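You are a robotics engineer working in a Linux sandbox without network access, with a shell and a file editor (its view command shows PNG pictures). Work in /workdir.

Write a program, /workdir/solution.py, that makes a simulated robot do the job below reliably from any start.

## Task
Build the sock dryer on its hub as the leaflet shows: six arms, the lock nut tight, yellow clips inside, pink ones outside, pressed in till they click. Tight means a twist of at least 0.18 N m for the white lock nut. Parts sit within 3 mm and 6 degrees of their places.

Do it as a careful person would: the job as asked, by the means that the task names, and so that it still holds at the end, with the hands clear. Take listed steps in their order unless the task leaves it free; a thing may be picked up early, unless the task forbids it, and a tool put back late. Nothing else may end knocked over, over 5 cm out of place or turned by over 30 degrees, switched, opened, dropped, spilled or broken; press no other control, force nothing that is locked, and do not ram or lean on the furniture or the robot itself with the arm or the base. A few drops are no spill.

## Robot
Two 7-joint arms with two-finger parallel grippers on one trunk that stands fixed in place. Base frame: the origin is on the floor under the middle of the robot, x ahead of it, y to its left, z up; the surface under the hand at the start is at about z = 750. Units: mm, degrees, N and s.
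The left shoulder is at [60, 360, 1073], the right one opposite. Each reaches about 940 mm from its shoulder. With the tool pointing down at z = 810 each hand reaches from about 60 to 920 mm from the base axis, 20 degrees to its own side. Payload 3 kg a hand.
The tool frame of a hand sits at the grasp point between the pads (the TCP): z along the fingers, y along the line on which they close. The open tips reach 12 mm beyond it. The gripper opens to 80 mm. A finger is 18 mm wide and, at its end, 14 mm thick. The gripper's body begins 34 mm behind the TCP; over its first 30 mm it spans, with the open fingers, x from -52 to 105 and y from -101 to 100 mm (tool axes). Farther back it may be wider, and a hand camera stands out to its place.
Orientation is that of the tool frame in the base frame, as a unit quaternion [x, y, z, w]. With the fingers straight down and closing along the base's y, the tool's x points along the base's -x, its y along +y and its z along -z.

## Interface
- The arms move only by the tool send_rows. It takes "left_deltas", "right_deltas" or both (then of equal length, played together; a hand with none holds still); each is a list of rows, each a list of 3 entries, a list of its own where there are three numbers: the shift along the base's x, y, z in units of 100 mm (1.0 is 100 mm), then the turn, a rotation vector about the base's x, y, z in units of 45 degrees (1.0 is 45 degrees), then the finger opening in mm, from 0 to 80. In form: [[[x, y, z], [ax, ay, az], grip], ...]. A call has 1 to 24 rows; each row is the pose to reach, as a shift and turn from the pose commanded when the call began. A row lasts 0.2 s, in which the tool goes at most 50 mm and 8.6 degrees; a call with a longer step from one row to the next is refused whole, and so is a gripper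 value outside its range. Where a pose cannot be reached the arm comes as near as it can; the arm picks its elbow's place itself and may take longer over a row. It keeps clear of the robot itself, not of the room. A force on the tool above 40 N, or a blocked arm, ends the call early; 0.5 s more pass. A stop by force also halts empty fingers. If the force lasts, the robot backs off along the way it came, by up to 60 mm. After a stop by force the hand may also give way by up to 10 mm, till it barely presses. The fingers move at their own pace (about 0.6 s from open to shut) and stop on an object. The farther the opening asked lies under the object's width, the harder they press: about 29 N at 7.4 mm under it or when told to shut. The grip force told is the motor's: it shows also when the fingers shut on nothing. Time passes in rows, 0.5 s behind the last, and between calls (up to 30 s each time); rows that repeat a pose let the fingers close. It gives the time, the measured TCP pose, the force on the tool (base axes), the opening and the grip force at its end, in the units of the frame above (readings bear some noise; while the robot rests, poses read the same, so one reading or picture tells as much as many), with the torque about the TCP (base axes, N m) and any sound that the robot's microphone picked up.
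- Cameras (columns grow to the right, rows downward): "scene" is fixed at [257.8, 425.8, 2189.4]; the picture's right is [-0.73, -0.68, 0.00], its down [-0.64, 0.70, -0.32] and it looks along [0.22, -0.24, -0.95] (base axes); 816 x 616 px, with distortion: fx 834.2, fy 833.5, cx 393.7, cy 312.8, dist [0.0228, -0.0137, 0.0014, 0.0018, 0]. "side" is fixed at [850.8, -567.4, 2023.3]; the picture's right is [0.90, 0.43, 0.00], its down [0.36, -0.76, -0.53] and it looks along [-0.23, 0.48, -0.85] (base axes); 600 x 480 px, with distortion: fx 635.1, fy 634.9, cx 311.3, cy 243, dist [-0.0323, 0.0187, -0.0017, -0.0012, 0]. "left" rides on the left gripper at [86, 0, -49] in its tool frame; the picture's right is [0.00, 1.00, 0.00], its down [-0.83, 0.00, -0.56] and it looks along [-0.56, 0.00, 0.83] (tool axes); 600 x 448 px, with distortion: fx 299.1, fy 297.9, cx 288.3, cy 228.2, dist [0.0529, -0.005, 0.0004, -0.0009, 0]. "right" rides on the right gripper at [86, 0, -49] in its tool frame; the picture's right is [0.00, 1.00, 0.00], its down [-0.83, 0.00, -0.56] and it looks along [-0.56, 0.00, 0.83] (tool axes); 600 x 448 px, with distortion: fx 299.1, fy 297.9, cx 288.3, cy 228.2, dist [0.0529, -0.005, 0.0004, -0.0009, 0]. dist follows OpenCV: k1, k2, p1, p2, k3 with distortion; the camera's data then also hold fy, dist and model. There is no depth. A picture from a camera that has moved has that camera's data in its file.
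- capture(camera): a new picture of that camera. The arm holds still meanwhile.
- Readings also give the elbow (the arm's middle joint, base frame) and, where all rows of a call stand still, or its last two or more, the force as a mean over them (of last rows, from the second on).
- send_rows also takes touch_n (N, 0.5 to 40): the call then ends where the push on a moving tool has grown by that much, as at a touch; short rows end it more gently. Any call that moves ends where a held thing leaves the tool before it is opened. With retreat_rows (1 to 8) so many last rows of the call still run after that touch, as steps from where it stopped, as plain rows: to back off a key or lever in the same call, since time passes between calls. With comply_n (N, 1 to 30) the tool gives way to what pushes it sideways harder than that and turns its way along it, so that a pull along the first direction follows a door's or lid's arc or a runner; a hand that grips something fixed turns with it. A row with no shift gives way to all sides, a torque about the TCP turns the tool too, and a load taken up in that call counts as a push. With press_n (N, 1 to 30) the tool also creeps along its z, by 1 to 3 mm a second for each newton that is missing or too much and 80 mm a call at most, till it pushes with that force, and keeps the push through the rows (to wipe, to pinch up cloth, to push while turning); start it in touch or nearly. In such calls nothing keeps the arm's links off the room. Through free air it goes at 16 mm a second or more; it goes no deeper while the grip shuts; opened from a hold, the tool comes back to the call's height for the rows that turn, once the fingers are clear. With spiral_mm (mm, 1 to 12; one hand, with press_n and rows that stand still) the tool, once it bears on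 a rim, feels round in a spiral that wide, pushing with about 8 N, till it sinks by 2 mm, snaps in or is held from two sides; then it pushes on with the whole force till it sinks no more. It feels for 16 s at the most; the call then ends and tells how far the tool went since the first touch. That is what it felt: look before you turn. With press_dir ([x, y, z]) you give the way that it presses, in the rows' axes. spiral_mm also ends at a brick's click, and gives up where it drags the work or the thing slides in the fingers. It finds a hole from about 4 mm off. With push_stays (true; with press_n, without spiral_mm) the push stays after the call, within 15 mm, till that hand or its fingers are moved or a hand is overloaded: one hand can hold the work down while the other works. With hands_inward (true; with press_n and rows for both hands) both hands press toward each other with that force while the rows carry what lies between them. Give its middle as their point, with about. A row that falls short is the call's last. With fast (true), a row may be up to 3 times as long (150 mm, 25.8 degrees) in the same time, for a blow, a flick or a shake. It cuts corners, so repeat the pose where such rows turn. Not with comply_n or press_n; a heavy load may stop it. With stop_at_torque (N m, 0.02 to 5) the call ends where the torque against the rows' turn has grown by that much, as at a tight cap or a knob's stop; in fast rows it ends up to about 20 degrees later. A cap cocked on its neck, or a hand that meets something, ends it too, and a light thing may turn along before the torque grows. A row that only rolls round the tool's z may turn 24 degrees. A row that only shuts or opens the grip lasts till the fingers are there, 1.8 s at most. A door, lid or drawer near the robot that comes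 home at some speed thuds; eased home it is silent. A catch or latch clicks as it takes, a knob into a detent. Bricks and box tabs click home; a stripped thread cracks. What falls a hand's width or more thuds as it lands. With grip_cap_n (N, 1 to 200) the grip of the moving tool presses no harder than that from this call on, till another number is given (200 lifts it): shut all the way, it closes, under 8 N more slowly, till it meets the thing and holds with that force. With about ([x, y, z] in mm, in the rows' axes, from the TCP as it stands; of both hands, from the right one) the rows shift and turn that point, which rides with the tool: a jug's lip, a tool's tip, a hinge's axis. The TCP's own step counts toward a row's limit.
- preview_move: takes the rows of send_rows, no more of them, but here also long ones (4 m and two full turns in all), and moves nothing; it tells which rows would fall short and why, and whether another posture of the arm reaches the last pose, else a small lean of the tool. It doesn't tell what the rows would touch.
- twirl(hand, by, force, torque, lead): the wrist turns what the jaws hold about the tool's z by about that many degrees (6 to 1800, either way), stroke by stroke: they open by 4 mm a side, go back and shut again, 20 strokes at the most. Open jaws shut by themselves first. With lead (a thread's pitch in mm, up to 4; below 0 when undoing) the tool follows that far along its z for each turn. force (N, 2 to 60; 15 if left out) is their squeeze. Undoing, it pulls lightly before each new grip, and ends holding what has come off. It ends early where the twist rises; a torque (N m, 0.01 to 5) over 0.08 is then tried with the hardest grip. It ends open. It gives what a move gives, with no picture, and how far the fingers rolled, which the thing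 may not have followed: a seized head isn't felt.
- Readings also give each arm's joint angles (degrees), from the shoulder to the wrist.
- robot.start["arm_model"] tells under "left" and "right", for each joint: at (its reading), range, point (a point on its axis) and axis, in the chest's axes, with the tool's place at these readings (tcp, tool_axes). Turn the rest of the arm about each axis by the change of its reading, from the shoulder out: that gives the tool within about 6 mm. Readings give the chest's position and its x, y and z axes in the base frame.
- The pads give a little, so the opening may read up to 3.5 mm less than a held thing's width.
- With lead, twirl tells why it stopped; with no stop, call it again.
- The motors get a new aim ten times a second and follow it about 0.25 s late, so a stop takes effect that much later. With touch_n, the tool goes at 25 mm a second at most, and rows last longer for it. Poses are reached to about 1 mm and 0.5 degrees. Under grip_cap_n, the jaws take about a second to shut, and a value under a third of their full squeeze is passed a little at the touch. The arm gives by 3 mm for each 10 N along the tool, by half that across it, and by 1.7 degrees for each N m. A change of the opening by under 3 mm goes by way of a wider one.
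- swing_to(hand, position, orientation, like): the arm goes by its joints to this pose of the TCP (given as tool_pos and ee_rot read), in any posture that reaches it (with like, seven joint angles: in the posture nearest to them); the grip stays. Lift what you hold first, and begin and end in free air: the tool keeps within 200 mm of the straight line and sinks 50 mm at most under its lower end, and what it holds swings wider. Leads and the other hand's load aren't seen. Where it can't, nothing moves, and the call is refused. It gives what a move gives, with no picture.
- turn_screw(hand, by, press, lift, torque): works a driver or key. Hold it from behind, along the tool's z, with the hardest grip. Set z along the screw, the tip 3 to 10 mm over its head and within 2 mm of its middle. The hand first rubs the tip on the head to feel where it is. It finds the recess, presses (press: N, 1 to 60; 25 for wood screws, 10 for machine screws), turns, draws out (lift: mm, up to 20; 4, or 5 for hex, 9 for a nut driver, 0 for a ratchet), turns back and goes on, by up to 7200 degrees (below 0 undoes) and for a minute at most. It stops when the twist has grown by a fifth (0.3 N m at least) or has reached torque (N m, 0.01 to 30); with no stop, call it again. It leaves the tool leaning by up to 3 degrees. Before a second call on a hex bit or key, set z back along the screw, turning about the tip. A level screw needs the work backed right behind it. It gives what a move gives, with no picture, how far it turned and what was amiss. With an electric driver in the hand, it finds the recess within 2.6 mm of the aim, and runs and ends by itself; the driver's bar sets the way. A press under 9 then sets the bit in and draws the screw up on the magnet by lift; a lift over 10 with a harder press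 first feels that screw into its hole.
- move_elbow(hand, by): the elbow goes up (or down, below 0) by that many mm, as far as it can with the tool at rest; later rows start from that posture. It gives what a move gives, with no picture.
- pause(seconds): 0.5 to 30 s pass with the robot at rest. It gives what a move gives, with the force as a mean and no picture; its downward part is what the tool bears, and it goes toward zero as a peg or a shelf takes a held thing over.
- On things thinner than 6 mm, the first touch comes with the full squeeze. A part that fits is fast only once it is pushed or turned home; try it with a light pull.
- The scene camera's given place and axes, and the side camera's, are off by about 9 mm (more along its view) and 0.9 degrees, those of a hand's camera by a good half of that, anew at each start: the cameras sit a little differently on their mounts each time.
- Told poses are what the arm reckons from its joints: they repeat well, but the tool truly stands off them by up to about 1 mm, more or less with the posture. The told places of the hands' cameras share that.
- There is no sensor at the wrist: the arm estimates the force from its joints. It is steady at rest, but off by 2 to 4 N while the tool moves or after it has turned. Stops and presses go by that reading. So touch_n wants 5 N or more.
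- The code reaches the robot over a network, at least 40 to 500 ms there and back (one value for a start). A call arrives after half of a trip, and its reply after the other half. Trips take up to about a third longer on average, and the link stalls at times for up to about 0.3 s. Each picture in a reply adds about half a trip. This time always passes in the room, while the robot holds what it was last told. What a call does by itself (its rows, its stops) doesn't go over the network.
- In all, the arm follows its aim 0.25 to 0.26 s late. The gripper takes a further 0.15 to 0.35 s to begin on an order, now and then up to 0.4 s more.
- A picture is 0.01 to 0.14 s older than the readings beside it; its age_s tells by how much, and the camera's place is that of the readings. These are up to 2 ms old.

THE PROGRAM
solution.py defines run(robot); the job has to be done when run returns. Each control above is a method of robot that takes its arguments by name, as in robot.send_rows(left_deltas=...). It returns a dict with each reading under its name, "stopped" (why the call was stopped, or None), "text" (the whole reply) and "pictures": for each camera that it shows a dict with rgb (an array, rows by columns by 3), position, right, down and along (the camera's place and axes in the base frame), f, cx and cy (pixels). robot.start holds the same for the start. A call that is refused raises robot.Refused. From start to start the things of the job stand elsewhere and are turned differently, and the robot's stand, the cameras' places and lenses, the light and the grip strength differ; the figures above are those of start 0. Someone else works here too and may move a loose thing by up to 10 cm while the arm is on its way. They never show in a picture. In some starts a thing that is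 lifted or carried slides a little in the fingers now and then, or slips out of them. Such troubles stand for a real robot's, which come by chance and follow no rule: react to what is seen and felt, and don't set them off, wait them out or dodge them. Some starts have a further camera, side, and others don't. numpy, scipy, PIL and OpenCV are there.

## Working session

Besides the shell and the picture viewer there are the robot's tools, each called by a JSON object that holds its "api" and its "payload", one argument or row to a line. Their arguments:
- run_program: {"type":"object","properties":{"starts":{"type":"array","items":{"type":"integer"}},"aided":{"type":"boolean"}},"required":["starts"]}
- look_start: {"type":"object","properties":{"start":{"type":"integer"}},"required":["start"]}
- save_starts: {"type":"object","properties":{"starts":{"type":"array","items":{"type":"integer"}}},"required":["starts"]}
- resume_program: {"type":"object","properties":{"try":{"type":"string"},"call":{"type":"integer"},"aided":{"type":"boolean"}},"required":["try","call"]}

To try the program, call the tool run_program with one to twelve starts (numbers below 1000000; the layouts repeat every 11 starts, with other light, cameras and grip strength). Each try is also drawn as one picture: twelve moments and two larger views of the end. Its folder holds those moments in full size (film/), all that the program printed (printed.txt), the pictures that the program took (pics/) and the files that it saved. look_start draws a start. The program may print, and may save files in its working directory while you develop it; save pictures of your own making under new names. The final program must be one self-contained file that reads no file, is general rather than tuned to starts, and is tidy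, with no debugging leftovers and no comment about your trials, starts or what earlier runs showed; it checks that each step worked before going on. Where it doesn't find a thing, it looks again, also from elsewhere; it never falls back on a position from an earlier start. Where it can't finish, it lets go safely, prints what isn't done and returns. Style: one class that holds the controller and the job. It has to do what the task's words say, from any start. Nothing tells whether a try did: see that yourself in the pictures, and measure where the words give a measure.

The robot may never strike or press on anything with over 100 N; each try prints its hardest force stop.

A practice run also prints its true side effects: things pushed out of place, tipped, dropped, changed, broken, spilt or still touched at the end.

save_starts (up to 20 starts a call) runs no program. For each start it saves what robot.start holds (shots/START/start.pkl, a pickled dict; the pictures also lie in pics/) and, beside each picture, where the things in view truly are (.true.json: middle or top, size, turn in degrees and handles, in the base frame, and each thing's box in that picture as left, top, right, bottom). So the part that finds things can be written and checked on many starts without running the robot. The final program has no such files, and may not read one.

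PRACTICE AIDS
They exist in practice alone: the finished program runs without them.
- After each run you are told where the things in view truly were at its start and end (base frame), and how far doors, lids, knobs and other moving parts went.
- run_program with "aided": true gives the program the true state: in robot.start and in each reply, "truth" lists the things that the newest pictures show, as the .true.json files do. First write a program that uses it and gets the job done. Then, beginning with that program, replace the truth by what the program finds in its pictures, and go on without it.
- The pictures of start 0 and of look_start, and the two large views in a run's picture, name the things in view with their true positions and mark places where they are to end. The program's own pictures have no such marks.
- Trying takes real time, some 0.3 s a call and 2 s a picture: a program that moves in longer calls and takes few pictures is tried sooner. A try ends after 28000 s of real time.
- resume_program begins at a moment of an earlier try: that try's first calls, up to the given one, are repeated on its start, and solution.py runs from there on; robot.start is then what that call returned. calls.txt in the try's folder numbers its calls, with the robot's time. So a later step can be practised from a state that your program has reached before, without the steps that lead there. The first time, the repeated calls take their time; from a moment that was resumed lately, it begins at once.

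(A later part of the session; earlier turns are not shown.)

{"api": "run_program", "payload": {
  "starts": [1,6],
  "aided": true
}}

```text
start 1: the program ran to its end; ended at 1274 s after 583 calls; force stops 0; side effects: none; picture: runs/008_start1/film.png
truly, at the start (base frame, mm): teal dryer arm middle [369.0, 258.0, 758.0], turned -160.0 degrees; teal dryer arm middle [422.0, 348.0, 758.0], turned 20.0 degrees; teal dryer arm middle [411.0, 448.0, 758.0], turned 150.0 degrees; teal dryer arm middle [515.0, 320.0, 758.0], turned 92.0 degrees; teal dryer arm middle [655.0, 272.0, 758.0], turned 9.0 degrees; teal dryer arm middle [643.0, 393.0, 758.0], turned 43.0 degrees; yellow swivel clip middle [373.0, -143.0, 788.0], turned 2.0 degrees; yellow swivel clip middle [387.0, -186.0, 788.0], turned 13.0 degrees; yellow swivel clip middle [400.0, -229.0, 788.0], turned 24.0 degrees; yellow swivel clip middle [417.0, -129.0, 788.0], turned 5.0 degrees; yellow swivel clip middle [431.0, -172.0, 788.0], turned 16.0 degrees; yellow swivel clip middle [444.0, -215.0, 788.0], turned 27.0 degrees; pink swivel clip middle [549.0, -216.0, 788.0], turned -3.0 degrees; pink swivel clip middle [558.0, -260.0, 788.0], turned 8.0 degrees; pink swivel clip middle [567.0, -304.0, 788.0], turned 19.0 degrees; pink swivel clip middle [594.0, -207.0, 788.0], turned 0.0 degrees
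truly, at the end (base frame, mm): teal dryer arm middle [449.0, 5.0, 836.0], turned -147.0 degrees; teal dryer arm middle [595.0, 11.0, 836.0], turned -27.0 degrees; teal dryer arm middle [446.0, 89.0, 836.0], turned 153.0 degrees; teal dryer arm middle [517.0, 134.0, 836.0], turned 93.0 degrees; teal dryer arm middle [523.0, -34.0, 836.0], turned -88.0 degrees; teal dryer arm middle [591.0, 95.0, 836.0], turned 33.0 degrees; yellow swivel clip middle [592.0, 95.0, 867.0], turned 29.0 degrees; yellow swivel clip middle [387.0, -186.0, 788.0], turned 13.0 degrees; yellow swivel clip middle [400.0, -229.0, 788.0], turned 24.0 degrees; yellow swivel clip middle [445.0, 90.0, 867.0], turned -30.0 degrees; yellow swivel clip middle [431.0, -172.0, 788.0], turned 16.0 degrees; yellow swivel clip middle [444.0, -215.0, 788.0], turned 27.0 degrees; pink swivel clip middle [549.0, -216.0, 788.0], turned -3.0 degrees; pink swivel clip middle [558.0, -260.0, 788.0], turned 8.0 degrees; pink swivel clip middle [567.0, -304.0, 788.0], turned 19.0 degrees; pink swivel clip middle [594.0, -207.0, 788.0], turned 0.0 degrees
an: row 1 (row 1: the arm would meet the other arm; short by 12.0 mm and 3.0 degrees)
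Trouble: the left hand did not get through: out of reach.
[575 1254s] PLAN pink clip left [ 594. -208.] -> [403. 119.] seat site (0, 0, 38) lean 12 skew 0 cost 19 20
    [576] send_rows: None | left hand out of reach, approached as far as the arm can: row 1 (row 1: the arm would meet the other arm; short by 12.0 mm and 3.0 degrees)
Trouble: the left hand did not get through: out of reach.
[576 1257s] PLAN pink clip left [ 594. -208.] -> [403. 119.] seat site (0, 0, 38) lean 12 skew 0 cost 19 20
    [577] send_rows: None | left hand out of reach, approached as far as the arm can: row 1 (row 1: the arm would meet the other arm; short by 12.0 mm and 3.0 degrees)
Trouble: the left hand did not get through: out of reach.
[577 1258s] PLAN pink clip left [ 594. -208.] -> [403. 119.] seat site (0, 0, 38) lean 12 skew 0 cost 19 20
    [578] send_rows: None | left hand out of reach, approached as far as the arm can: row 1 (row 1: the arm would meet the other arm; short by 12.0 mm and 3.0 degrees)
Trouble: the left hand did not get through: out of reach.
[578 1260s] PLAN pink clip left [ 594. -208.] -> [403. 119.] seat site (0, 0, 38) lean 12 skew 0 cost 19 20
    [579] send_rows: None | left hand out of reach, approached as far as the arm can: row 1 (row 1: the arm would meet the other arm; short by 12.0 mm and 3.0 degrees)
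Trouble: the left hand did not get through: out of reach.
[579 1263s] PLAN pink clip left [ 594. -208.] -> [403. 119.] seat site (0, 0, 38) lean 12 skew 0 cost 19 20
    [580] send_rows: None | left hand out of reach, approached as far as the arm can: row 1 (row 1: the arm would meet the other arm; short by 12.0 mm and 3.0 degrees)
Trouble: the left hand did not get through: out of reach.
[580 1265s] PLAN pink clip left [ 594. -208.] -> [403. 119.] seat site (0, 0, 38) lean 12 skew 0 cost 19 20
    [581] send_rows: None | left hand out of reach, approached as far as the arm can: row 1 (row 1: the arm would meet the other arm; short by 12.0 mm and 3.0 degrees)
Trouble: the left hand did not get through: out of reach.
[581 1268s] PLAN pink clip left [ 594. -208.] -> [403. 119.] seat site (0, 0, 38) lean 12 skew 0 cost 19 20
    [582] send_rows: None | left hand out of reach, approached as far as the arm can: row 1 (row 1: the arm would meet the other arm; short by 12.0 mm and 3.0 degrees)
Trouble: the left hand did not get through: out of reach.
wall 1881 cpu 105

start 6: the program ran to its end; ended at 1369 s after 564 calls; force stops 0; side effects: dryer pink3 is still touched; picture: runs/008_start6/film.png
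truly, at the start (base frame, mm): teal dryer arm middle [583.0, 310.0, 758.0], turned -20.0 degrees; teal dryer arm middle [425.0, 388.0, 758.0], turned 175.0 degrees; teal dryer arm middle [722.0, 124.0, 758.0], turned 36.0 degrees; teal dryer arm middle [483.0, 153.0, 758.0], turned -67.0 degrees; teal dryer arm middle [728.0, 239.0, 758.0], turned 25.0 degrees; teal dryer arm middle [392.0, 152.0, 758.0], turned 111.0 degrees; yellow swivel clip middle [416.0, -311.0, 788.0], turned -26.0 degrees; yellow swivel clip middle [408.0, -355.0, 788.0], turned -15.0 degrees; yellow swivel clip middle [399.0, -399.0, 788.0], turned -4.0 degrees; yellow swivel clip middle [461.0, -320.0, 788.0], turned -23.0 degrees; yellow swivel clip middle [453.0, -364.0, 788.0], turned -12.0 degrees; yellow swivel clip middle [444.0, -408.0, 788.0], turned -1.0 degrees; pink swivel clip middle [638.0, -314.0, 788.0], turned 0.0 degrees; pink swivel clip middle [650.0, -357.0, 788.0], turned 11.0 degrees; pink swivel clip middle [662.0, -401.0, 788.0], turned 22.0 degrees; pink swivel clip middle [683.0, -302.0, 788.0], turned 3.0 degrees
truly, at the end (base frame, mm): teal dryer arm middle [583.0, 310.0, 758.0], turned -20.0 degrees; teal dryer arm middle [497.0, -7.0, 836.0], turned 150.0 degrees; teal dryer arm middle [644.0, -8.0, 836.0], turned 30.0 degrees; teal dryer arm middle [571.0, -134.0, 836.0], turned -89.0 degrees; teal dryer arm middle [644.0, -90.0, 836.0], turned -28.0 degrees; teal dryer arm middle [568.0, 35.0, 836.0], turned 92.0 degrees; yellow swivel clip middle [416.0, -311.0, 788.0], turned -26.0 degrees; yellow swivel clip middle [408.0, -355.0, 788.0], turned -15.0 degrees; yellow swivel clip middle [568.0, 36.0, 867.0], turned 92.0 degrees; yellow swivel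 clip middle [645.0, -90.0, 867.0], turned -28.0 degrees; yellow swivel clip middle [571.0, -135.0, 867.0], turned 90.0 degrees; yellow swivel clip middle [644.0, -7.0, 867.0], turned 29.0 degrees; pink swivel clip middle [638.0, -314.0, 788.0], turned 0.0 degrees; pink swivel clip middle [650.0, -357.0, 788.0], turned 11.0 degrees; pink swivel clip middle [662.0, -401.0, 788.0], turned 22.0 degrees; pink swivel clip middle [690.0, 17.0, 877.0], turned 30.0 degrees
1285s]   confirm [-0.67  0.36 -0.46] score 0.85
[531 1285s] PLAN yellow clip right [ 462. -320.] -> [645. -92.] seat site (0, 0, 38) lean 0 skew 0 cost 12 13
[533 1291s]   hover [-0.03  0.22  0.    0.   -0.    0.19] d 144.84 known True
[534 1295s]   grip 11.9 32.0 [-0.6 -0.3  0.6] [0.16 0.14 0.44 0.05 0.22 0.13]
[537 1300s]   load [-0.49 -0.01  0.07  0.06 -0.11  0.06] score 0.76
[537 1300s]   goal [-0.24  0.59  1.34] score 0.89
    [538] send_rows: None | heard: snap
[538 1304s]   insert [ 0.13 -0.32  0.29] F [-3.  -0.6  5.6] snap
[540 1306s]   confirm [0.43 0.02 0.29] score 0.81
[540 1306s] PLAN yellow clip right [ 400. -399.] -> [570.  36.] seat site (0, 0, 38) lean 0 skew 0 cost 19 20
[542 1310s]   hover [ 0.25  0.01  0.    0.   -0.    0.55] d 143.96 known True
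[543 1314s]   grip 11.9 32.1 [0.4 0.  0.7] [ 0.79 -0.93 -0.36 -0.24 -0.22 -0.1 ]
[546 1321s]   load [-0.75 -0.15  0.45 -0.   -0.42  0.11] score 0.76
[546 1321s]   goal [-0.66  2.5   1.65] score 0.85
    [547] send_rows: None | heard: snap
[547 1324s]   insert [0.19 0.68 0.51] F [ 4.2 -2.2  8.4] snap
[549 1326s]   confirm [ 1.13 -0.43 -0.55] score 0.79
[549 1326s] PLAN pink clip right [ 684. -302.] -> [689.  18.] seat site (0, 0, 38) lean 12 skew 0 cost 19 19
[551 1332s]   hover [ 0.29  0.16 -0.06  0.04 -0.    0.17] d 138.73 known True
[552 1336s]   grip 11.9 31.8 [ 0.8 -1.  -0.6] [-0.49 -0.2   0.05  0.22 -0.06  0.33]
[555 1341s]   load [  4.41   0.1   -0.98   0.08 -15.14  -0.01] score 0.67
[555 1341s]   goal [-0.22 -0.39 -0.84] score 0.22
[557 1343s]   load [ 3.25  0.18 -1.52  0.18 -1.05  0.05] score 0.78
[557 1343s]   goal [-0.64  0.74 -1.65] score 0.28
[559 1345s]   load [ 0.4   0.07 -0.4   0.17 -0.14  0.04] score 0.82
[559 1345s]   goal [ 0.36  1.17 -0.98] score 0.3
    [560] send_rows: stopped in row 9 (right hand): the force on the tool changed by as much as was asked; the commanded pose now lies on the row's line, as far along as the tool got | stopped in row 9 (right hand): the force on the tool changed by as much as was asked; the commanded pose now lies on the row's line, as far along as the tool got
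[560 1348s]   insert [ 0.46 -0.12 11.01] F [ 0.9 -1.5  1.6] 
    [561] send_rows: None | the right tool went since the first touch: [3.4, -0.1, -2.7]
[561 1366s]   insert [ 3.96 -0.22  7.91] F [-3.  -0.3  7.2] 
[564 1368s]   load [-1.18 -0.02  2.84 -0.1  15.84  0.11] score 0.74
[564 1368s]   goal [ 0.97  0.2  -0.08] score 0.91
Trouble: a pink clip did not go into its place.
wall 2019 cpu 88
```

```bash
cd /workdir && cut -c1-330 runs/008_start1/printed.txt | head -150 | grep -v "found " | sed 's/stopped in row \([0-9]*\) (\([a-z]*\) hand): the force on the tool changed by as much as was asked.*/touch row \1/'
```

```text
[12 25s] calibrated right 4 [ 86.07  -0.03 -48.73 -26.81 -26.77  87.02] [ 1.1   0.84 -0.52] [-1.78 -2.29 -0.87  0.14 -0.29  0.27] [520.1   49.79 827.83   0.     0.   -30.03] [0.   0.   0.17]
[26 56s] calibrated left 4 [ 85.9    0.07 -48.67 -26.82 -26.83  87.07] [-0.83 -0.03 -0.27] [ 1.41  1.97  3.27  0.06  0.01 -0.41] [519.97  50.3  827.99   0.     0.   -29.95] [ 0.13 -0.51  0.01]
[30 62s] jig [520.1   49.79 828.     0.     0.   -30.03] leaflet [757.1  131.57 750.     0.     0.    -2.  ]
[30 62s] PLAN arm left [656. 272.] -> [520. -35.] seat site (-22, 0, 11.7) lean 12 skew 0 cost 7 8
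[32 69s]   hover [ 0.01  0.06  0.   -0.01 -0.    0.04] d 140.17 known True
[33 72s]   grip 13.3 26.7 [ 0.  -0.2  1. ] [-0.2  -0.65 -0.15  0.18 -0.24  0.26]
[36 78s]   load [-0.03 -0.08 -0.02 -0.06 -0.13  0.19] score 0.73
[36 78s]   goal [-0.08 -0.21  0.14] score 0.79
[37 82s]   insert [ 0.5  -0.46 -0.18] F [-3.2  3.8  4. ] 
[39 84s]   confirm [ 0.07  0.21 -0.31] score 0.79
[39 84s] PLAN arm right [368. 257.] -> [446.   7.] seat site (26, 0, 11.7) lean 0 skew 0 cost 30 30
[42 94s]   hover [-0.09 -0.16 -0.   -0.    0.    0.17] d 151.35 known True
[43 98s]   grip 13.3 26.1 [ 0.   1.3 -0.2] [-0.05  0.03  0.23  0.13 -0.09 -0.12]
[46 102s]   load [ 0.12  0.04 -0.55  0.06  0.12 -0.  ] score 0.52
[46 102s]   goal [ 0.  0. -0.] score 0.0
[47 106s]   insert [0.73 0.94 0.22] F [-0.7  1.6  7. ] 
[49 108s]   confirm [-1.03 -0.18  0.07] score 0.74
[49 108s] PLAN arm right [423. 348.] -> [594.   7.] seat site (-22, 0, 11.7) lean 0 skew 0 cost 5 5
[52 116s]   hover [-0.24 -0.1   0.   -0.    0.    0.26] d 118.51 known True
[53 119s]   grip 13.3 25.8 [-1.4  1.8 -1.6] [-0.21 -0.22  0.83 -0.26  0.19 -0.25]
[55 124s] elbow right [[36.0, 31.0, 0.0, 107.0, 0.0, 42.0, -114.0], [-4.0, 42.0, 45.0, 105.0, -39.0, 49.0, -90.0]] [-69.23  98.56  31.27]
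[56 126s]   now [  17.7   32.9   20.   107.   -16.1   42.8 -103.7] [0.66 0.46]
[57 126s]   load [ 0.1   0.04 -0.67  0.09 -0.23 -0.03] score 0.56
[57 126s]   goal [0.48 0.34 0.  ] score 0.81
[58 129s]   insert [ 0.14  0.59 -0.36] F [-2.2 -2.8  7.7] 
[60 131s]   confirm [ 0.15  0.54 -0.02] score 0.78
[60 131s] PLAN arm left [644. 394.] -> [594.  92.] seat site (-22, 0, 11.7) lean 0 skew 0 cost 8 9
[63 141s]   hover [-0.28  0.14 -0.   -0.   -0.    0.1 ] d 140.89 known True
[64 145s]   grip 13.3 26.0 [0.6 2.6 2.1] [-0.5  -0.7  -0.11  0.15 -0.06 -0.04]
[67 149s]   load [-0.15 -0.01 -0.05  0.04 -0.34  0.09] score 0.6
[67 149s]   goal [0.3  0.55 0.05] score 0.57
[68 153s]   insert [ 0.86 -0.79 -0.23] F [ 1.5 -2.3  0.8] 
[70 155s]   confirm [-0.1  -1.22 -0.37] score 0.73
[70 155s] PLAN arm left [515. 320.] -> [520. 135.] seat site (-22, 0, 11.7) lean 0 skew 0 cost 0 1
[72 160s]   hover [ 0.05 -0.43  0.    0.    0.    0.12] d 113.96 known True
[73 164s]   grip 13.3 26.2 [1.8 0.3 1.6] [-0.78  0.29  0.49  0.07  0.41  0.22]
[76 168s]   load [ 0.39 -0.03 -0.61  0.02 -0.21 -0.05] score 0.78
[76 168s]   goal [ 0.  0. -0.] score 0.0
[77 171s]   insert [ 0.37 -0.8   0.03] F [-0.6  0.7  4.1] 
[79 173s]   confirm [-0.85 -0.43 -0.19] score 0.81
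[79 173s] PLAN arm left [410. 448.] -> [447.  92.] seat site (-22, 0, 11.7) lean 0 skew 0 cost 0 1
[81 177s]   hover [-0.15 -0.02  0.    0.    0.   -0.08] d 114.17 known True
[82 180s]   grip 13.3 26.1 [-2.6 -1.5  1.3] [-0.39 -0.12 -0.11  0.14  0.08  0.46]
[85 185s]   load [ 0.23  0.01 -0.04  0.03 -0.11  0.  ] score 0.73
[85 185s]   goal [ 0.  0. -0.] score 0.0
[86 188s]   insert [ 0.77  0.49 -0.15] F [ 0.7 -0.7  2.8] 
[88 190s]   confirm [-0.83 -0.94 -0.14] score 0.82
[88 190s] PLAN lock nut right [ 670. -108.] -> [520.  50.] seat site (0, 0, 15) lean 0 skew 0 cost 29 29
[91 198s]   hover [-0.17  0.11  0.   -0.   -0.    0.  ] d 132.92 known True
[92 202s]   grip 35.1 26.3 [-1.7  1.5  1.4] [-0.22  0.29 -0.77  0.14 -0.39 -0.11]
[95 206s]   load [-0.52  0.03  1.16  0.04  0.75 -0.01] score 0.74
[95 206s]   goal [ 0.37  0.29 -0.01] score 0.76
    [96] send_rows: touch row 11
[96 209s]   insert [-0.19  0.83 -1.29] F [1.8 1.2 3.2] 
    [97] twirl: None | fingers rolled: 360.0 | strokes: 3
[97 230s]   twirl [519.8   49.9  875.67] 54.4 [-1.   3.6  3.2] [-0.57, -0.49, 0.02] [ 56.5  27.3 -15.4 112.7  11.5  41.2  78.9]
    [99] twirl: None | fingers rolled: 360.0 | strokes: 3
[99 260s]   twirl [520.1   48.9  874.57] 54.4 [1.2 3.1 2.9] [-0.58, -0.26, -0.05] [ 56.7  27.4 -15.8 112.9  12.1  40.8  78.8]
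    [101] twirl: None | fingers rolled: 360.0 | strokes: 3
[101 292s]   twirl [521.    48.2  873.37] 54.4 [-0.1  2.3  4.5] [-0.53, -0.37, -0.1] [ 56.7  27.4 -15.9 113.2  12.5  40.2  78.2]
    [103] twirl: None | fingers rolled: 360.0 | strokes: 3
[103 322s]   twirl [520.1   49.   871.97] 54.4 [-0.4  2.3  4.7] [-0.43, -0.44, 0.04] [ 56.5  27.5 -15.5 113.3  12.   39.9  78.5]
    [105] twirl: None | fingers rolled: 360.0 | strokes: 3
[105 353s]   twirl [520.3   48.5  871.97] 54.4 [2.2 3.2 3.6] [-0.75, -0.23, -0.03] [ 55.6  27.6 -14.7 112.8  11.9  40.8  78.5]
    [107] twirl: None | fingers rolled: 360.0 | strokes: 3
[107 383s]   twirl [519.7   49.8  869.77] 54.0 [0.6 3.7 3.8] [-0.62, -0.39, -0.11] [ 55.8  27.7 -14.7 113.1  12.1  40.   78.5]
    [109] twirl: the twist at the wrist rose to the torque asked for | fingers rolled: 18.0 | strokes: 2 | stopped: the twist at the wrist rose to the torque asked for
[109 397s]   twirl [519.9   50.   869.77] 54.0 [1.5 3.7 5.5] [-0.77, -0.29, 0.02] [ 58.3  28.2 -17.4 112.9  14.3  40.4  95.4]
[112 398s]   confirm [ 0.  0. -0.] score 0.0
Trouble: a lock nut does not sit in its place.
[112 398s] look [520.  50. 828.] [0, 1, 0, 0]
[114 401s] look [275. -64. 750.] [0, 1, 0, 0]
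[116 404s] look [ 428. -204.  750.] [0, 1, 0, 0]
[118 406s] look [ 634. -195.  750.] [0, 1, 0, 0]
[120 409s] look [774. -43. 750.] [0, 1, 0, 0]
[122 411s] look [774. 142. 750.] [0, 1, 0, 0]
[124 414s] look [634. 294. 750.] [0, 1, 0, 0]
[125 418s] elbow right [[-5.0, -61.0, 0.0, 149.0, 0.0, 93.0, -5.0], [23.0, -65.0, -16.0, 148.0, -14.0, 96.0, 15.0]] [-13.46 140.26  17.9 ]
[126 419s]   now [ 10.  -62.1  -8.6 148.5  -7.7  93.3   5.6] [0.67 0.2 ]
[128 422s] look [428. 304. 750.] [0, 1, 0, 0]
[130 424s] look [275. 164. 750.] [0, 1, 0, 0]
[132 426s] look [520.  50. 828.] [0, 1, 0, 0]
[134 428s] look [251. 435. 750.] [0, 1, 0, 0]
    [136] send_rows: None | right hand out of reach, approached as far as the arm can: row 17 (row 17: the arm would meet the other arm; short by 9.0 mm and 1.0 degrees)
Trouble: the right hand did not get through: out of reach.
[136 436s] look [275. -64. 750.] [0, 1, 0, 0]
[138 438s] look [ 428. -204.  750.] [0, 1, 0, 0]
[140 441s] look [ 634. -195.  750.] [0, 1, 0, 0]
[142 443s] look [774. -43. 750.] [0, 1, 0, 0]
[144 446s] look [774. 142. 750.] [0, 1, 0, 0]
[147 453s] look [634. 294. 750.] [0, 1, 0, 0]
[149 456s] look [428. 304. 750.] [0, 1, 0, 0]
[151 458s] look [275. 164. 750.] [0, 1, 0, 0]
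[153 460s] look [520.  50. 828.] [0, 1, 0, 0]
[155 462s] look [251. 435. 750.] [0, 1, 0, 0]
    [157] send_rows: None | right hand out of reach, approached as far as the arm can: row 16 (row 16: the arm would meet the other arm; short by 30.0 mm and 4.0 degrees)
Trouble: the right hand did not get through: out of reach.
[157 470s] look [275. -64. 750.] [0, 1, 0, 0]
[158 472s] elbow right [[54.0, -25.0, 0.0, 153.0, -2.0, 67.0, -5.0], [8.0, -35.0, 44.0, 152.0, 21.0, 71.0, -26.0]] [105.82 -87.44  29.07]
[159 474s]   now [ 33.5 -27.1  20.2 153.    7.1  67.6 -13.1] [0.5  0.13]
[160 474s] look [ 428. -204.  750.] [0, 1, 0, 0]
[162 476s] look [ 634. -195.  750.] [0, 1, 0, 0]
[164 479s] look [774. -43. 750.] [0, 1, 0, 0]
[166 482s] look [774. 142. 750.] [0, 1, 0, 0]
[169 490s] look [634. 294. 750.] [0, 1, 0, 0]
[171 492s] look [428. 304. 750.] [0, 1, 0, 0]
[173 494s] look [275. 164. 750.] [0, 1, 0, 0]
[175 497s] look [520.  50. 828.] [0, 1, 0, 0]
[177 500s]    again pink clip [ 549. -215.  766.   -0.    0.  178.] score 0.52 view 1.0 d 496 moved [0.98 0.94]
[177 500s] look [251. 435. 750.] [0, 1, 0, 0]
    [179] send_rows: None | right hand out of reach, approached as far as the arm can: row 16 (row 16: the arm would meet the other arm; short by 11.0 mm and 2.0 degrees)
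Trouble: the right hand did not get through: out of reach.
[179 509s] look [275. -64. 750.] [0, 1, 0, 0]
[181 512s] look [ 428. -204.  750.] [0, 1, 0, 0]
[183 515s] look [ 634. -195.  750.] [0, 1, 0, 0]
[185 517s] look [774. -43. 750.] [0, 1, 0, 0]
[187 520s] look [774. 142. 750.] [0, 1, 0, 0]
[190 527s] look [634. 294. 750.] [0, 1, 0, 0]
[192 529s] look [428. 304. 750.] [0, 1, 0, 0]
[194 532s] look [275. 164. 750.] [0, 1, 0, 0]
[196 534s] look [520.  50. 828.] [0, 1, 0, 0]
[198 536s] look [251. 435. 750.] [0, 1, 0, 0]
    [200] send_rows: None | right hand out of reach, approached as far as the arm can: row 17 (row 17: the arm would meet the other arm; short by 22.0 mm and 1.0 degrees)
Trouble: the right hand did not get through: out of reach.
[200 544s] look [275. -64. 750.] [0, 1, 0, 0]
[203 552s] look [ 428. -204.  750.] [0, 1, 0, 0]
[205 554s] look [ 634. -195.  750.] [0, 1, 0, 0]
[207 558s] look [774. -43. 750.] [0, 1, 0, 0]
[209 560s] look [774. 142. 750.] [0, 1, 0, 0]
[211 562s] look [634. 294. 750.] [0, 1, 0, 0]
[213 565s] look [428. 304. 750.] [0, 1, 0, 0]
```

```bash
cd /workdir && ls && wc -l src/* dev/* && cat src/a_geom.py src/b_models.py
```

```text
dev
pics
runs
shots
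solution.py
src
start0
v
   138 src/a_geom.py
   102 src/b_models.py
   330 src/c_vision.py
   126 src/d_kin.py
   657 src/e_job.py
    30 dev/ba0.py
    50 dev/base.py
     9 dev/build.py
    28 dev/cam.py
    21 dev/col.py
     9 dev/col2.py
    14 dev/ed.py
    59 dev/geo1.py
     0 dev/geo1_cam.pk
     2 dev/geo1_tool.pk
    48 dev/geo2.py
     3 dev/lay.py
    79 dev/layouts0.pk
    44 dev/lib.py
    30 dev/m1.py
    31 dev/m2.py
    14 dev/mont.py
     4 dev/pics.py
    59 dev/simplan.py
    13 dev/t1.py
    21 dev/t2.py
    19 dev/t3.py
    16 dev/t4.py
     6 dev/t5.py
    23 dev/t6.py
    22 dev/t7.py
    13 dev/t8.py
    34 dev/wrap.py
    18 dev/x_survey.py
  2072 total
"""Builds the sock dryer on its hub: six arms, the lock nut, six yellow clips, six pink clips.

Lengths are in mm and angles in degrees. A pose is a 4 x 4 matrix in the base frame. Every part is a
union of convex solids, which serves both to fit it to pictures and to keep the hands clear of it.
"""
from itertools import product
from types import SimpleNamespace

import cv2
import numpy as np
from scipy.optimize import linear_sum_assignment
from scipy.spatial import ConvexHull, cKDTree
from scipy.spatial.transform import Rotation


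# ---------------------------------------------------------------- poses

def shift(x=0.0, y=0.0, z=0.0):
    pose = np.eye(4)
    pose[:3, 3] = x, y, z
    return pose


def turn(axis, angle):
    i, j = {"x": (1, 2), "y": (2, 0), "z": (0, 1)}[axis]
    pose = np.eye(4)
    pose[i, i] = pose[j, j] = np.cos(np.radians(angle))
    pose[j, i] = np.sin(np.radians(angle))
    pose[i, j] = -pose[j, i]
    return pose


def from_vector(vector):
    """The pose of a shift and a rotation vector."""
    pose = shift(*vector[:3])
    pose[:3, :3] = cv2.Rodrigues(np.radians(np.asarray(vector[3:], float)))[0]
    return pose


def to_vector(pose):
    return np.r_[pose[:3, 3], Rotation.from_matrix(pose[:3, :3]).as_rotvec(degrees=True)]


def inverse(pose):
    return np.linalg.inv(pose)


def apply(pose, points):
    return np.asarray(points, float) @ pose[:3, :3].T + pose[:3, 3]


def unit(vectors):
    return vectors / np.maximum(np.linalg.norm(vectors, axis=-1, keepdims=True), 1e-9)


def wrap(angle, period=360.0):
    return (angle + period / 2) % period - period / 2


def bearing(vector):
    return float(np.degrees(np.arctan2(vector[1], vector[0])))


def angle_between(a, b):
    return float(np.degrees(np.arccos(np.clip(unit(np.asarray(a, float)) @ unit(np.asarray(b, float)), -1, 1))))


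def gap(a, b):
    """Distance and angle between two poses."""
    vector = to_vector(inverse(a) @ b)
    return np.linalg.norm(vector[:3]), np.linalg.norm(vector[3:])


# ---------------------------------------------------------------- shapes

def ring(radius, z, x=0.0, sides=24):
    angles = 2 * np.pi * (np.arange(sides) + 0.5) / sides
    radius *= 3 / (1 + 2 * np.cos(np.pi / sides))
    return np.c_[x + radius * np.cos(angles), radius * np.sin(angles), np.full(sides, z)]


def drum(radius, low, high, x=0.0, sides=24):
    return np.vstack([ring(radius, low, x, sides), ring(radius, high, x, sides)])


def box(xs, ys, zs):
    return np.array(list(product(xs, ys, zs)), float)


def make_shape(solids, rims=(), spacing=2.0):
    """Face planes and edge samples of convex solids. rims: (ring, side it is seen from) of holes."""
    planes, edges = [], []
    for number, corners in enumerate(solids):
        hull = ConvexHull(corners)
        planes.append(np.unique(hull.equations.round(6), axis=0))
        for face, (triangle, others) in enumerate(zip(hull.simplices, hull.neighbors)):
            for k, other in enumerate(others):
                normals = hull.equations[[face, other], :3]
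                if other > face and normals[0] @ normals[1] < 0.9999:
                    edges.append((*corners[np.delete(triangle, k)], *normals, number))
    for points, side in rims:
        edges += [(a, b, [0, 0, side], [0, 0, side], -1) for a, b in zip(points, np.roll(points, 1, 0))]
    rows = []
    for a, b, first, second, number in edges:
        count = max(1, round(np.linalg.norm(b - a) / spacing))
        rows += [np.r_[a + (b - a) * (k + 0.5) / count, unit(b - a), first, second, number] for k in range(count)]
    rows = np.array(rows)
    for number, faces in enumerate(planes):
        buried = (rows[:, :3] @ faces[:, :3].T + faces[:, 3]).max(1) < 0.45
        rows = rows[~buried | (rows[:, 12] == number) | (rows[:, 12] < 0)]
    cloud = rows[np.unique((rows[:, :3] / 4).round(), axis=0, return_index=True)[1], :3]
    return SimpleNamespace(solids=solids, planes=planes, cloud=cloud, points=rows[:, :3],
                           boxes=np.array([(corners.min(0), corners.max(0)) for corners in solids]),
                           along=rows[:, 3:6], first=rows[:, 6:9], second=rows[:, 9:12],
                           sharp=(rows[:, 12] < 0) | ((rows[:, 6:9] * rows[:, 9:12]).sum(1) < 0.8))


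def blocked(shape, eye, points, reach):
    """Whether the shape lies on the sight lines to the points, within reach times their length."""
    hit = np.zeros(len(points), bool)
    for faces in shape.planes:
        slope = (points - eye) @ faces[:, :3].T
        slope[np.abs(slope) < 1e-9] = 1e-9
        cut = -(faces[:, :3] @ eye + faces[:, 3]) / slope
        enter, leave = np.where(slope < 0, cut, 0).max(1), np.where(slope > 0, cut, np.inf).min(1)
        hit |= enter < np.minimum(leave, reach)
    return hit


def visible_edges(shape, eye):
    """The edge samples seen from eye (shape frame), and which of them lie on the outline."""
    sight = unit(eye - shape.points)
    first, second = (shape.first * sight).sum(1) > 0, (shape.second * sight).sum(1) > 0
    index = np.flatnonzero((first != second) | (first & second & shape.sharp))
    lifted = shape.points[index] + 0.3 * unit(shape.first[index] + shape.second[index])
    seen = ~blocked(shape, eye, lifted, 1.0)
    return index[seen], ~blocked(shape, eye, lifted[seen], np.inf)


# ---------------------------------------------------------------- the kit and the hand

TABLE_Z = 750.0
FREE_Z = TABLE_Z + 320
JIG_HEIGHT, JIG_RADIUS, JIG_THICKNESS = 78.0, 157.0, 12.0
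STUD_TOP, THREAD_LEAD, NUT_TORQUE = 31.7, 3.0, 0.26
ARM_RADIUS, ARM_TOP, ROOT_TOP = 85.0, 15.5, 15.9
HOLE_AT = {"yellow": 0.0, "pink": 52.0}
PEG_LENGTH, RACK_TOP = 9.0, 16.0
DOWN = turn("y", 180)
PAD = shift(z=3)
LIMB_RADIUS = 62.0
SIGHT = 520.0
DETOUR = 60.0
FLAT = (8, 8, 0.01, 0.01, 0.01, 25)
HANDS = {"left": 1, "right": -1}


def hub_shape(*stand):
    """The origin is on the top of the round stand; x runs along a slot."""
    outline = [(21.1, 2.0, 14.9), (41.5, 13.8, 14.9), (43.0, 8.0, 14.9)]
    outline += [(x, y, z) for x, y in ((19.4, 2.8), (40.7, 15.1), (43.0, 8.0)) for z in (3.9, 11.2)]
    wedge = [(x, side * y, z) for x, y, z in outline for side in (1, -1)]
    stud = np.vstack([drum(6.75, 3.9, STUD_TOP - 1.5), ring(5.45, STUD_TOP)])
    solids = [*stand, drum(44, 0, 3.9, sides=48), stud]
    solids += [apply(turn("z", 30 + 60 * k), wedge) for k in range(6)]
    return make_shape(solids, [(apply(turn("z", 60 * k), ring(1.45, 13, 29, 8)), 1) for k in range(6)], 3.0)


def arm_shape():
    """The origin is under the inner hole; x points to the outer end."""
    solids = [box((-64, -39), (-7, 7), (3.9, ROOT_TOP)), box((-39, 52), (-7, 7), (0, ARM_TOP)),
              drum(10.45, 0, ARM_TOP), drum(10.45, 0, ARM_TOP, 52)]
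    holes = [(2.8, 3.9, ROOT_TOP, -56), (3.2, 0, ARM_TOP, 0), (3.2, 0, ARM_TOP, 52)]
    return make_shape(solids, [(ring(radius, z, x, 16), side) for radius, low, high, x in holes
                               for z, side in ((low, -1), (high, 1))])


def clip_shape():
    """The origin is under the collar, the peg points down and the tails spread along x."""
    def slab(outline):
        return np.array([(x, y, z) for x, z in outline for y in (-6, 6)], float)

    tail = ((11.4, 7.5), (8.4, 7.5), (1, 28), (1, 29.5), (6.6, 29.5))
    solids = [slab([(side * x, z) for x, z in tail]) for side in (1, -1)]
    solids += [slab([(side * x, z) for x, z in ((6.6, 29.5), (6, 41.5), (3.4, 54)) for side in (1, -1)]),
               drum(6.5, 0, 2, sides=20), drum(1.8, 2, 29.5, sides=12),
               np.vstack([drum(2.9, 3 - PEG_LENGTH, 0, sides=12), ring(1.8, -PEG_LENGTH, sides=12)])]
    return make_shape(solids, spacing=1.5)


def leaflet_face(across, up):
    """Points on the leaflet's sloping face. The origin is the middle of its foot."""
    return np.array([(0.49 * b, a, 0.87 * b) for a in across for b in up])


def patch(half, z, spacing):
    steps = np.arange(-half, half + 0.1, spacing)
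    return box(steps, steps, [z])


def hand_boxes(opening):
    """Lower and upper corners, in the tool frame, of boxes round the fingers (six) and the hand."""
    finger = np.array([[(-9, 0, -6), (9, 14, 12)], [(-10, 8, -16), (10, 21, -6)], [(-11, 12, -34), (11, 26, -16)]])
    finger = finger + [0, opening / 2, 0]
    body = [[(-22, -102, -112), (22, 101, -34)], [(-52, -16, -82), (-22, 16, -49)],
            [(68, -16, -84), (106, 16, -49)], [(22, -6, -98), (75, 6, -68)], [(-46, -46, -260), (46, 46, -108)]]
    return np.concatenate([finger, np.sort(finger * [1, -1, 1], axis=1), body])


def site(point, yaw, width, cost=0, slack=16, skew=0, play=0, seats=True):
    """A place to grip a part, the fingers closing along yaw from slack more than its width.

    The hand may come in askew by up to skew; shutting it then turns the part, all but the play.
    seats tells whether the part can be mounted from this grip."""
    return SimpleNamespace(point=point, axis=turn("z", yaw)[:3, 0], width=width, cost=cost, slack=slack,
                           skews=range(-skew, skew + 1, 15), play=play, seats=seats)


HUB = hub_shape()
JIG = hub_shape(drum(JIG_RADIUS, -JIG_THICKNESS, 0, sides=96))
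STAND = make_shape([drum(JIG_RADIUS, -JIG_THICKNESS, 0)], spacing=20.0)
CLIP = clip_shape()
LEAFLET = make_shape([np.vstack([box((0, 294), (-214, 214), [0]), leaflet_face((-214, 214), [304])])], spacing=8.0)
NUT = make_shape([drum(29, 0, 3.2, sides=48), drum(17.9, 3.2, 20.2, sides=36)])
ARM_SITES = [site((-22, 0, 11.7), 90, 14, skew=30), site((26, 0, 11.7), 90, 14, cost=15, skew=30),
             site((-54, 0, 11.7), 90, 14, cost=25, seats=False),
             site((0, 0, 11.7), 90, 21, cost=30, skew=60, play=15, seats=False),
             site((52, 0, 11.7), 90, 21, cost=35, skew=45, play=15, seats=False)]
CLIP_SITES = [site((0, 0, 38), 90, 12, slack=10), site((0, 0, 44), 90, 12, cost=15, slack=10)]
CLIP_TRAITS = dict(shape=CLIP, count=6, stands=RACK_TOP, middle=(0, 0, 27), size=(12, 12), yaws=(0, 60, 120),
                   sites=CLIP_SITES, alike=(0, 180), hover=17.0)
KINDS = {
    "arm": SimpleNamespace(name="arm", shape=arm_shape(), colour="teal", count=6, stands=0.0, middle=(-1, 0, 8),
                           size=(126, 15), yaws=(0, 180), sites=ARM_SITES, alike=(0,), hover=20.0),
    "nut": SimpleNamespace(name="lock nut", shape=NUT, colour="white", count=1, stands=0.0, middle=(0, 0, 8),
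                           size=(50, 50), yaws=(0,), alike=range(0, 360, 30), hover=14.0,
                           sites=[site((0, 0, 15), yaw, 36, slack=18) for yaw in range(0, 180, 15)]),
    "yellow": SimpleNamespace(name="yellow clip", colour="yellow", **CLIP_TRAITS),
    "pink": SimpleNamespace(name="pink clip", colour="pink", **CLIP_TRAITS),
}
```

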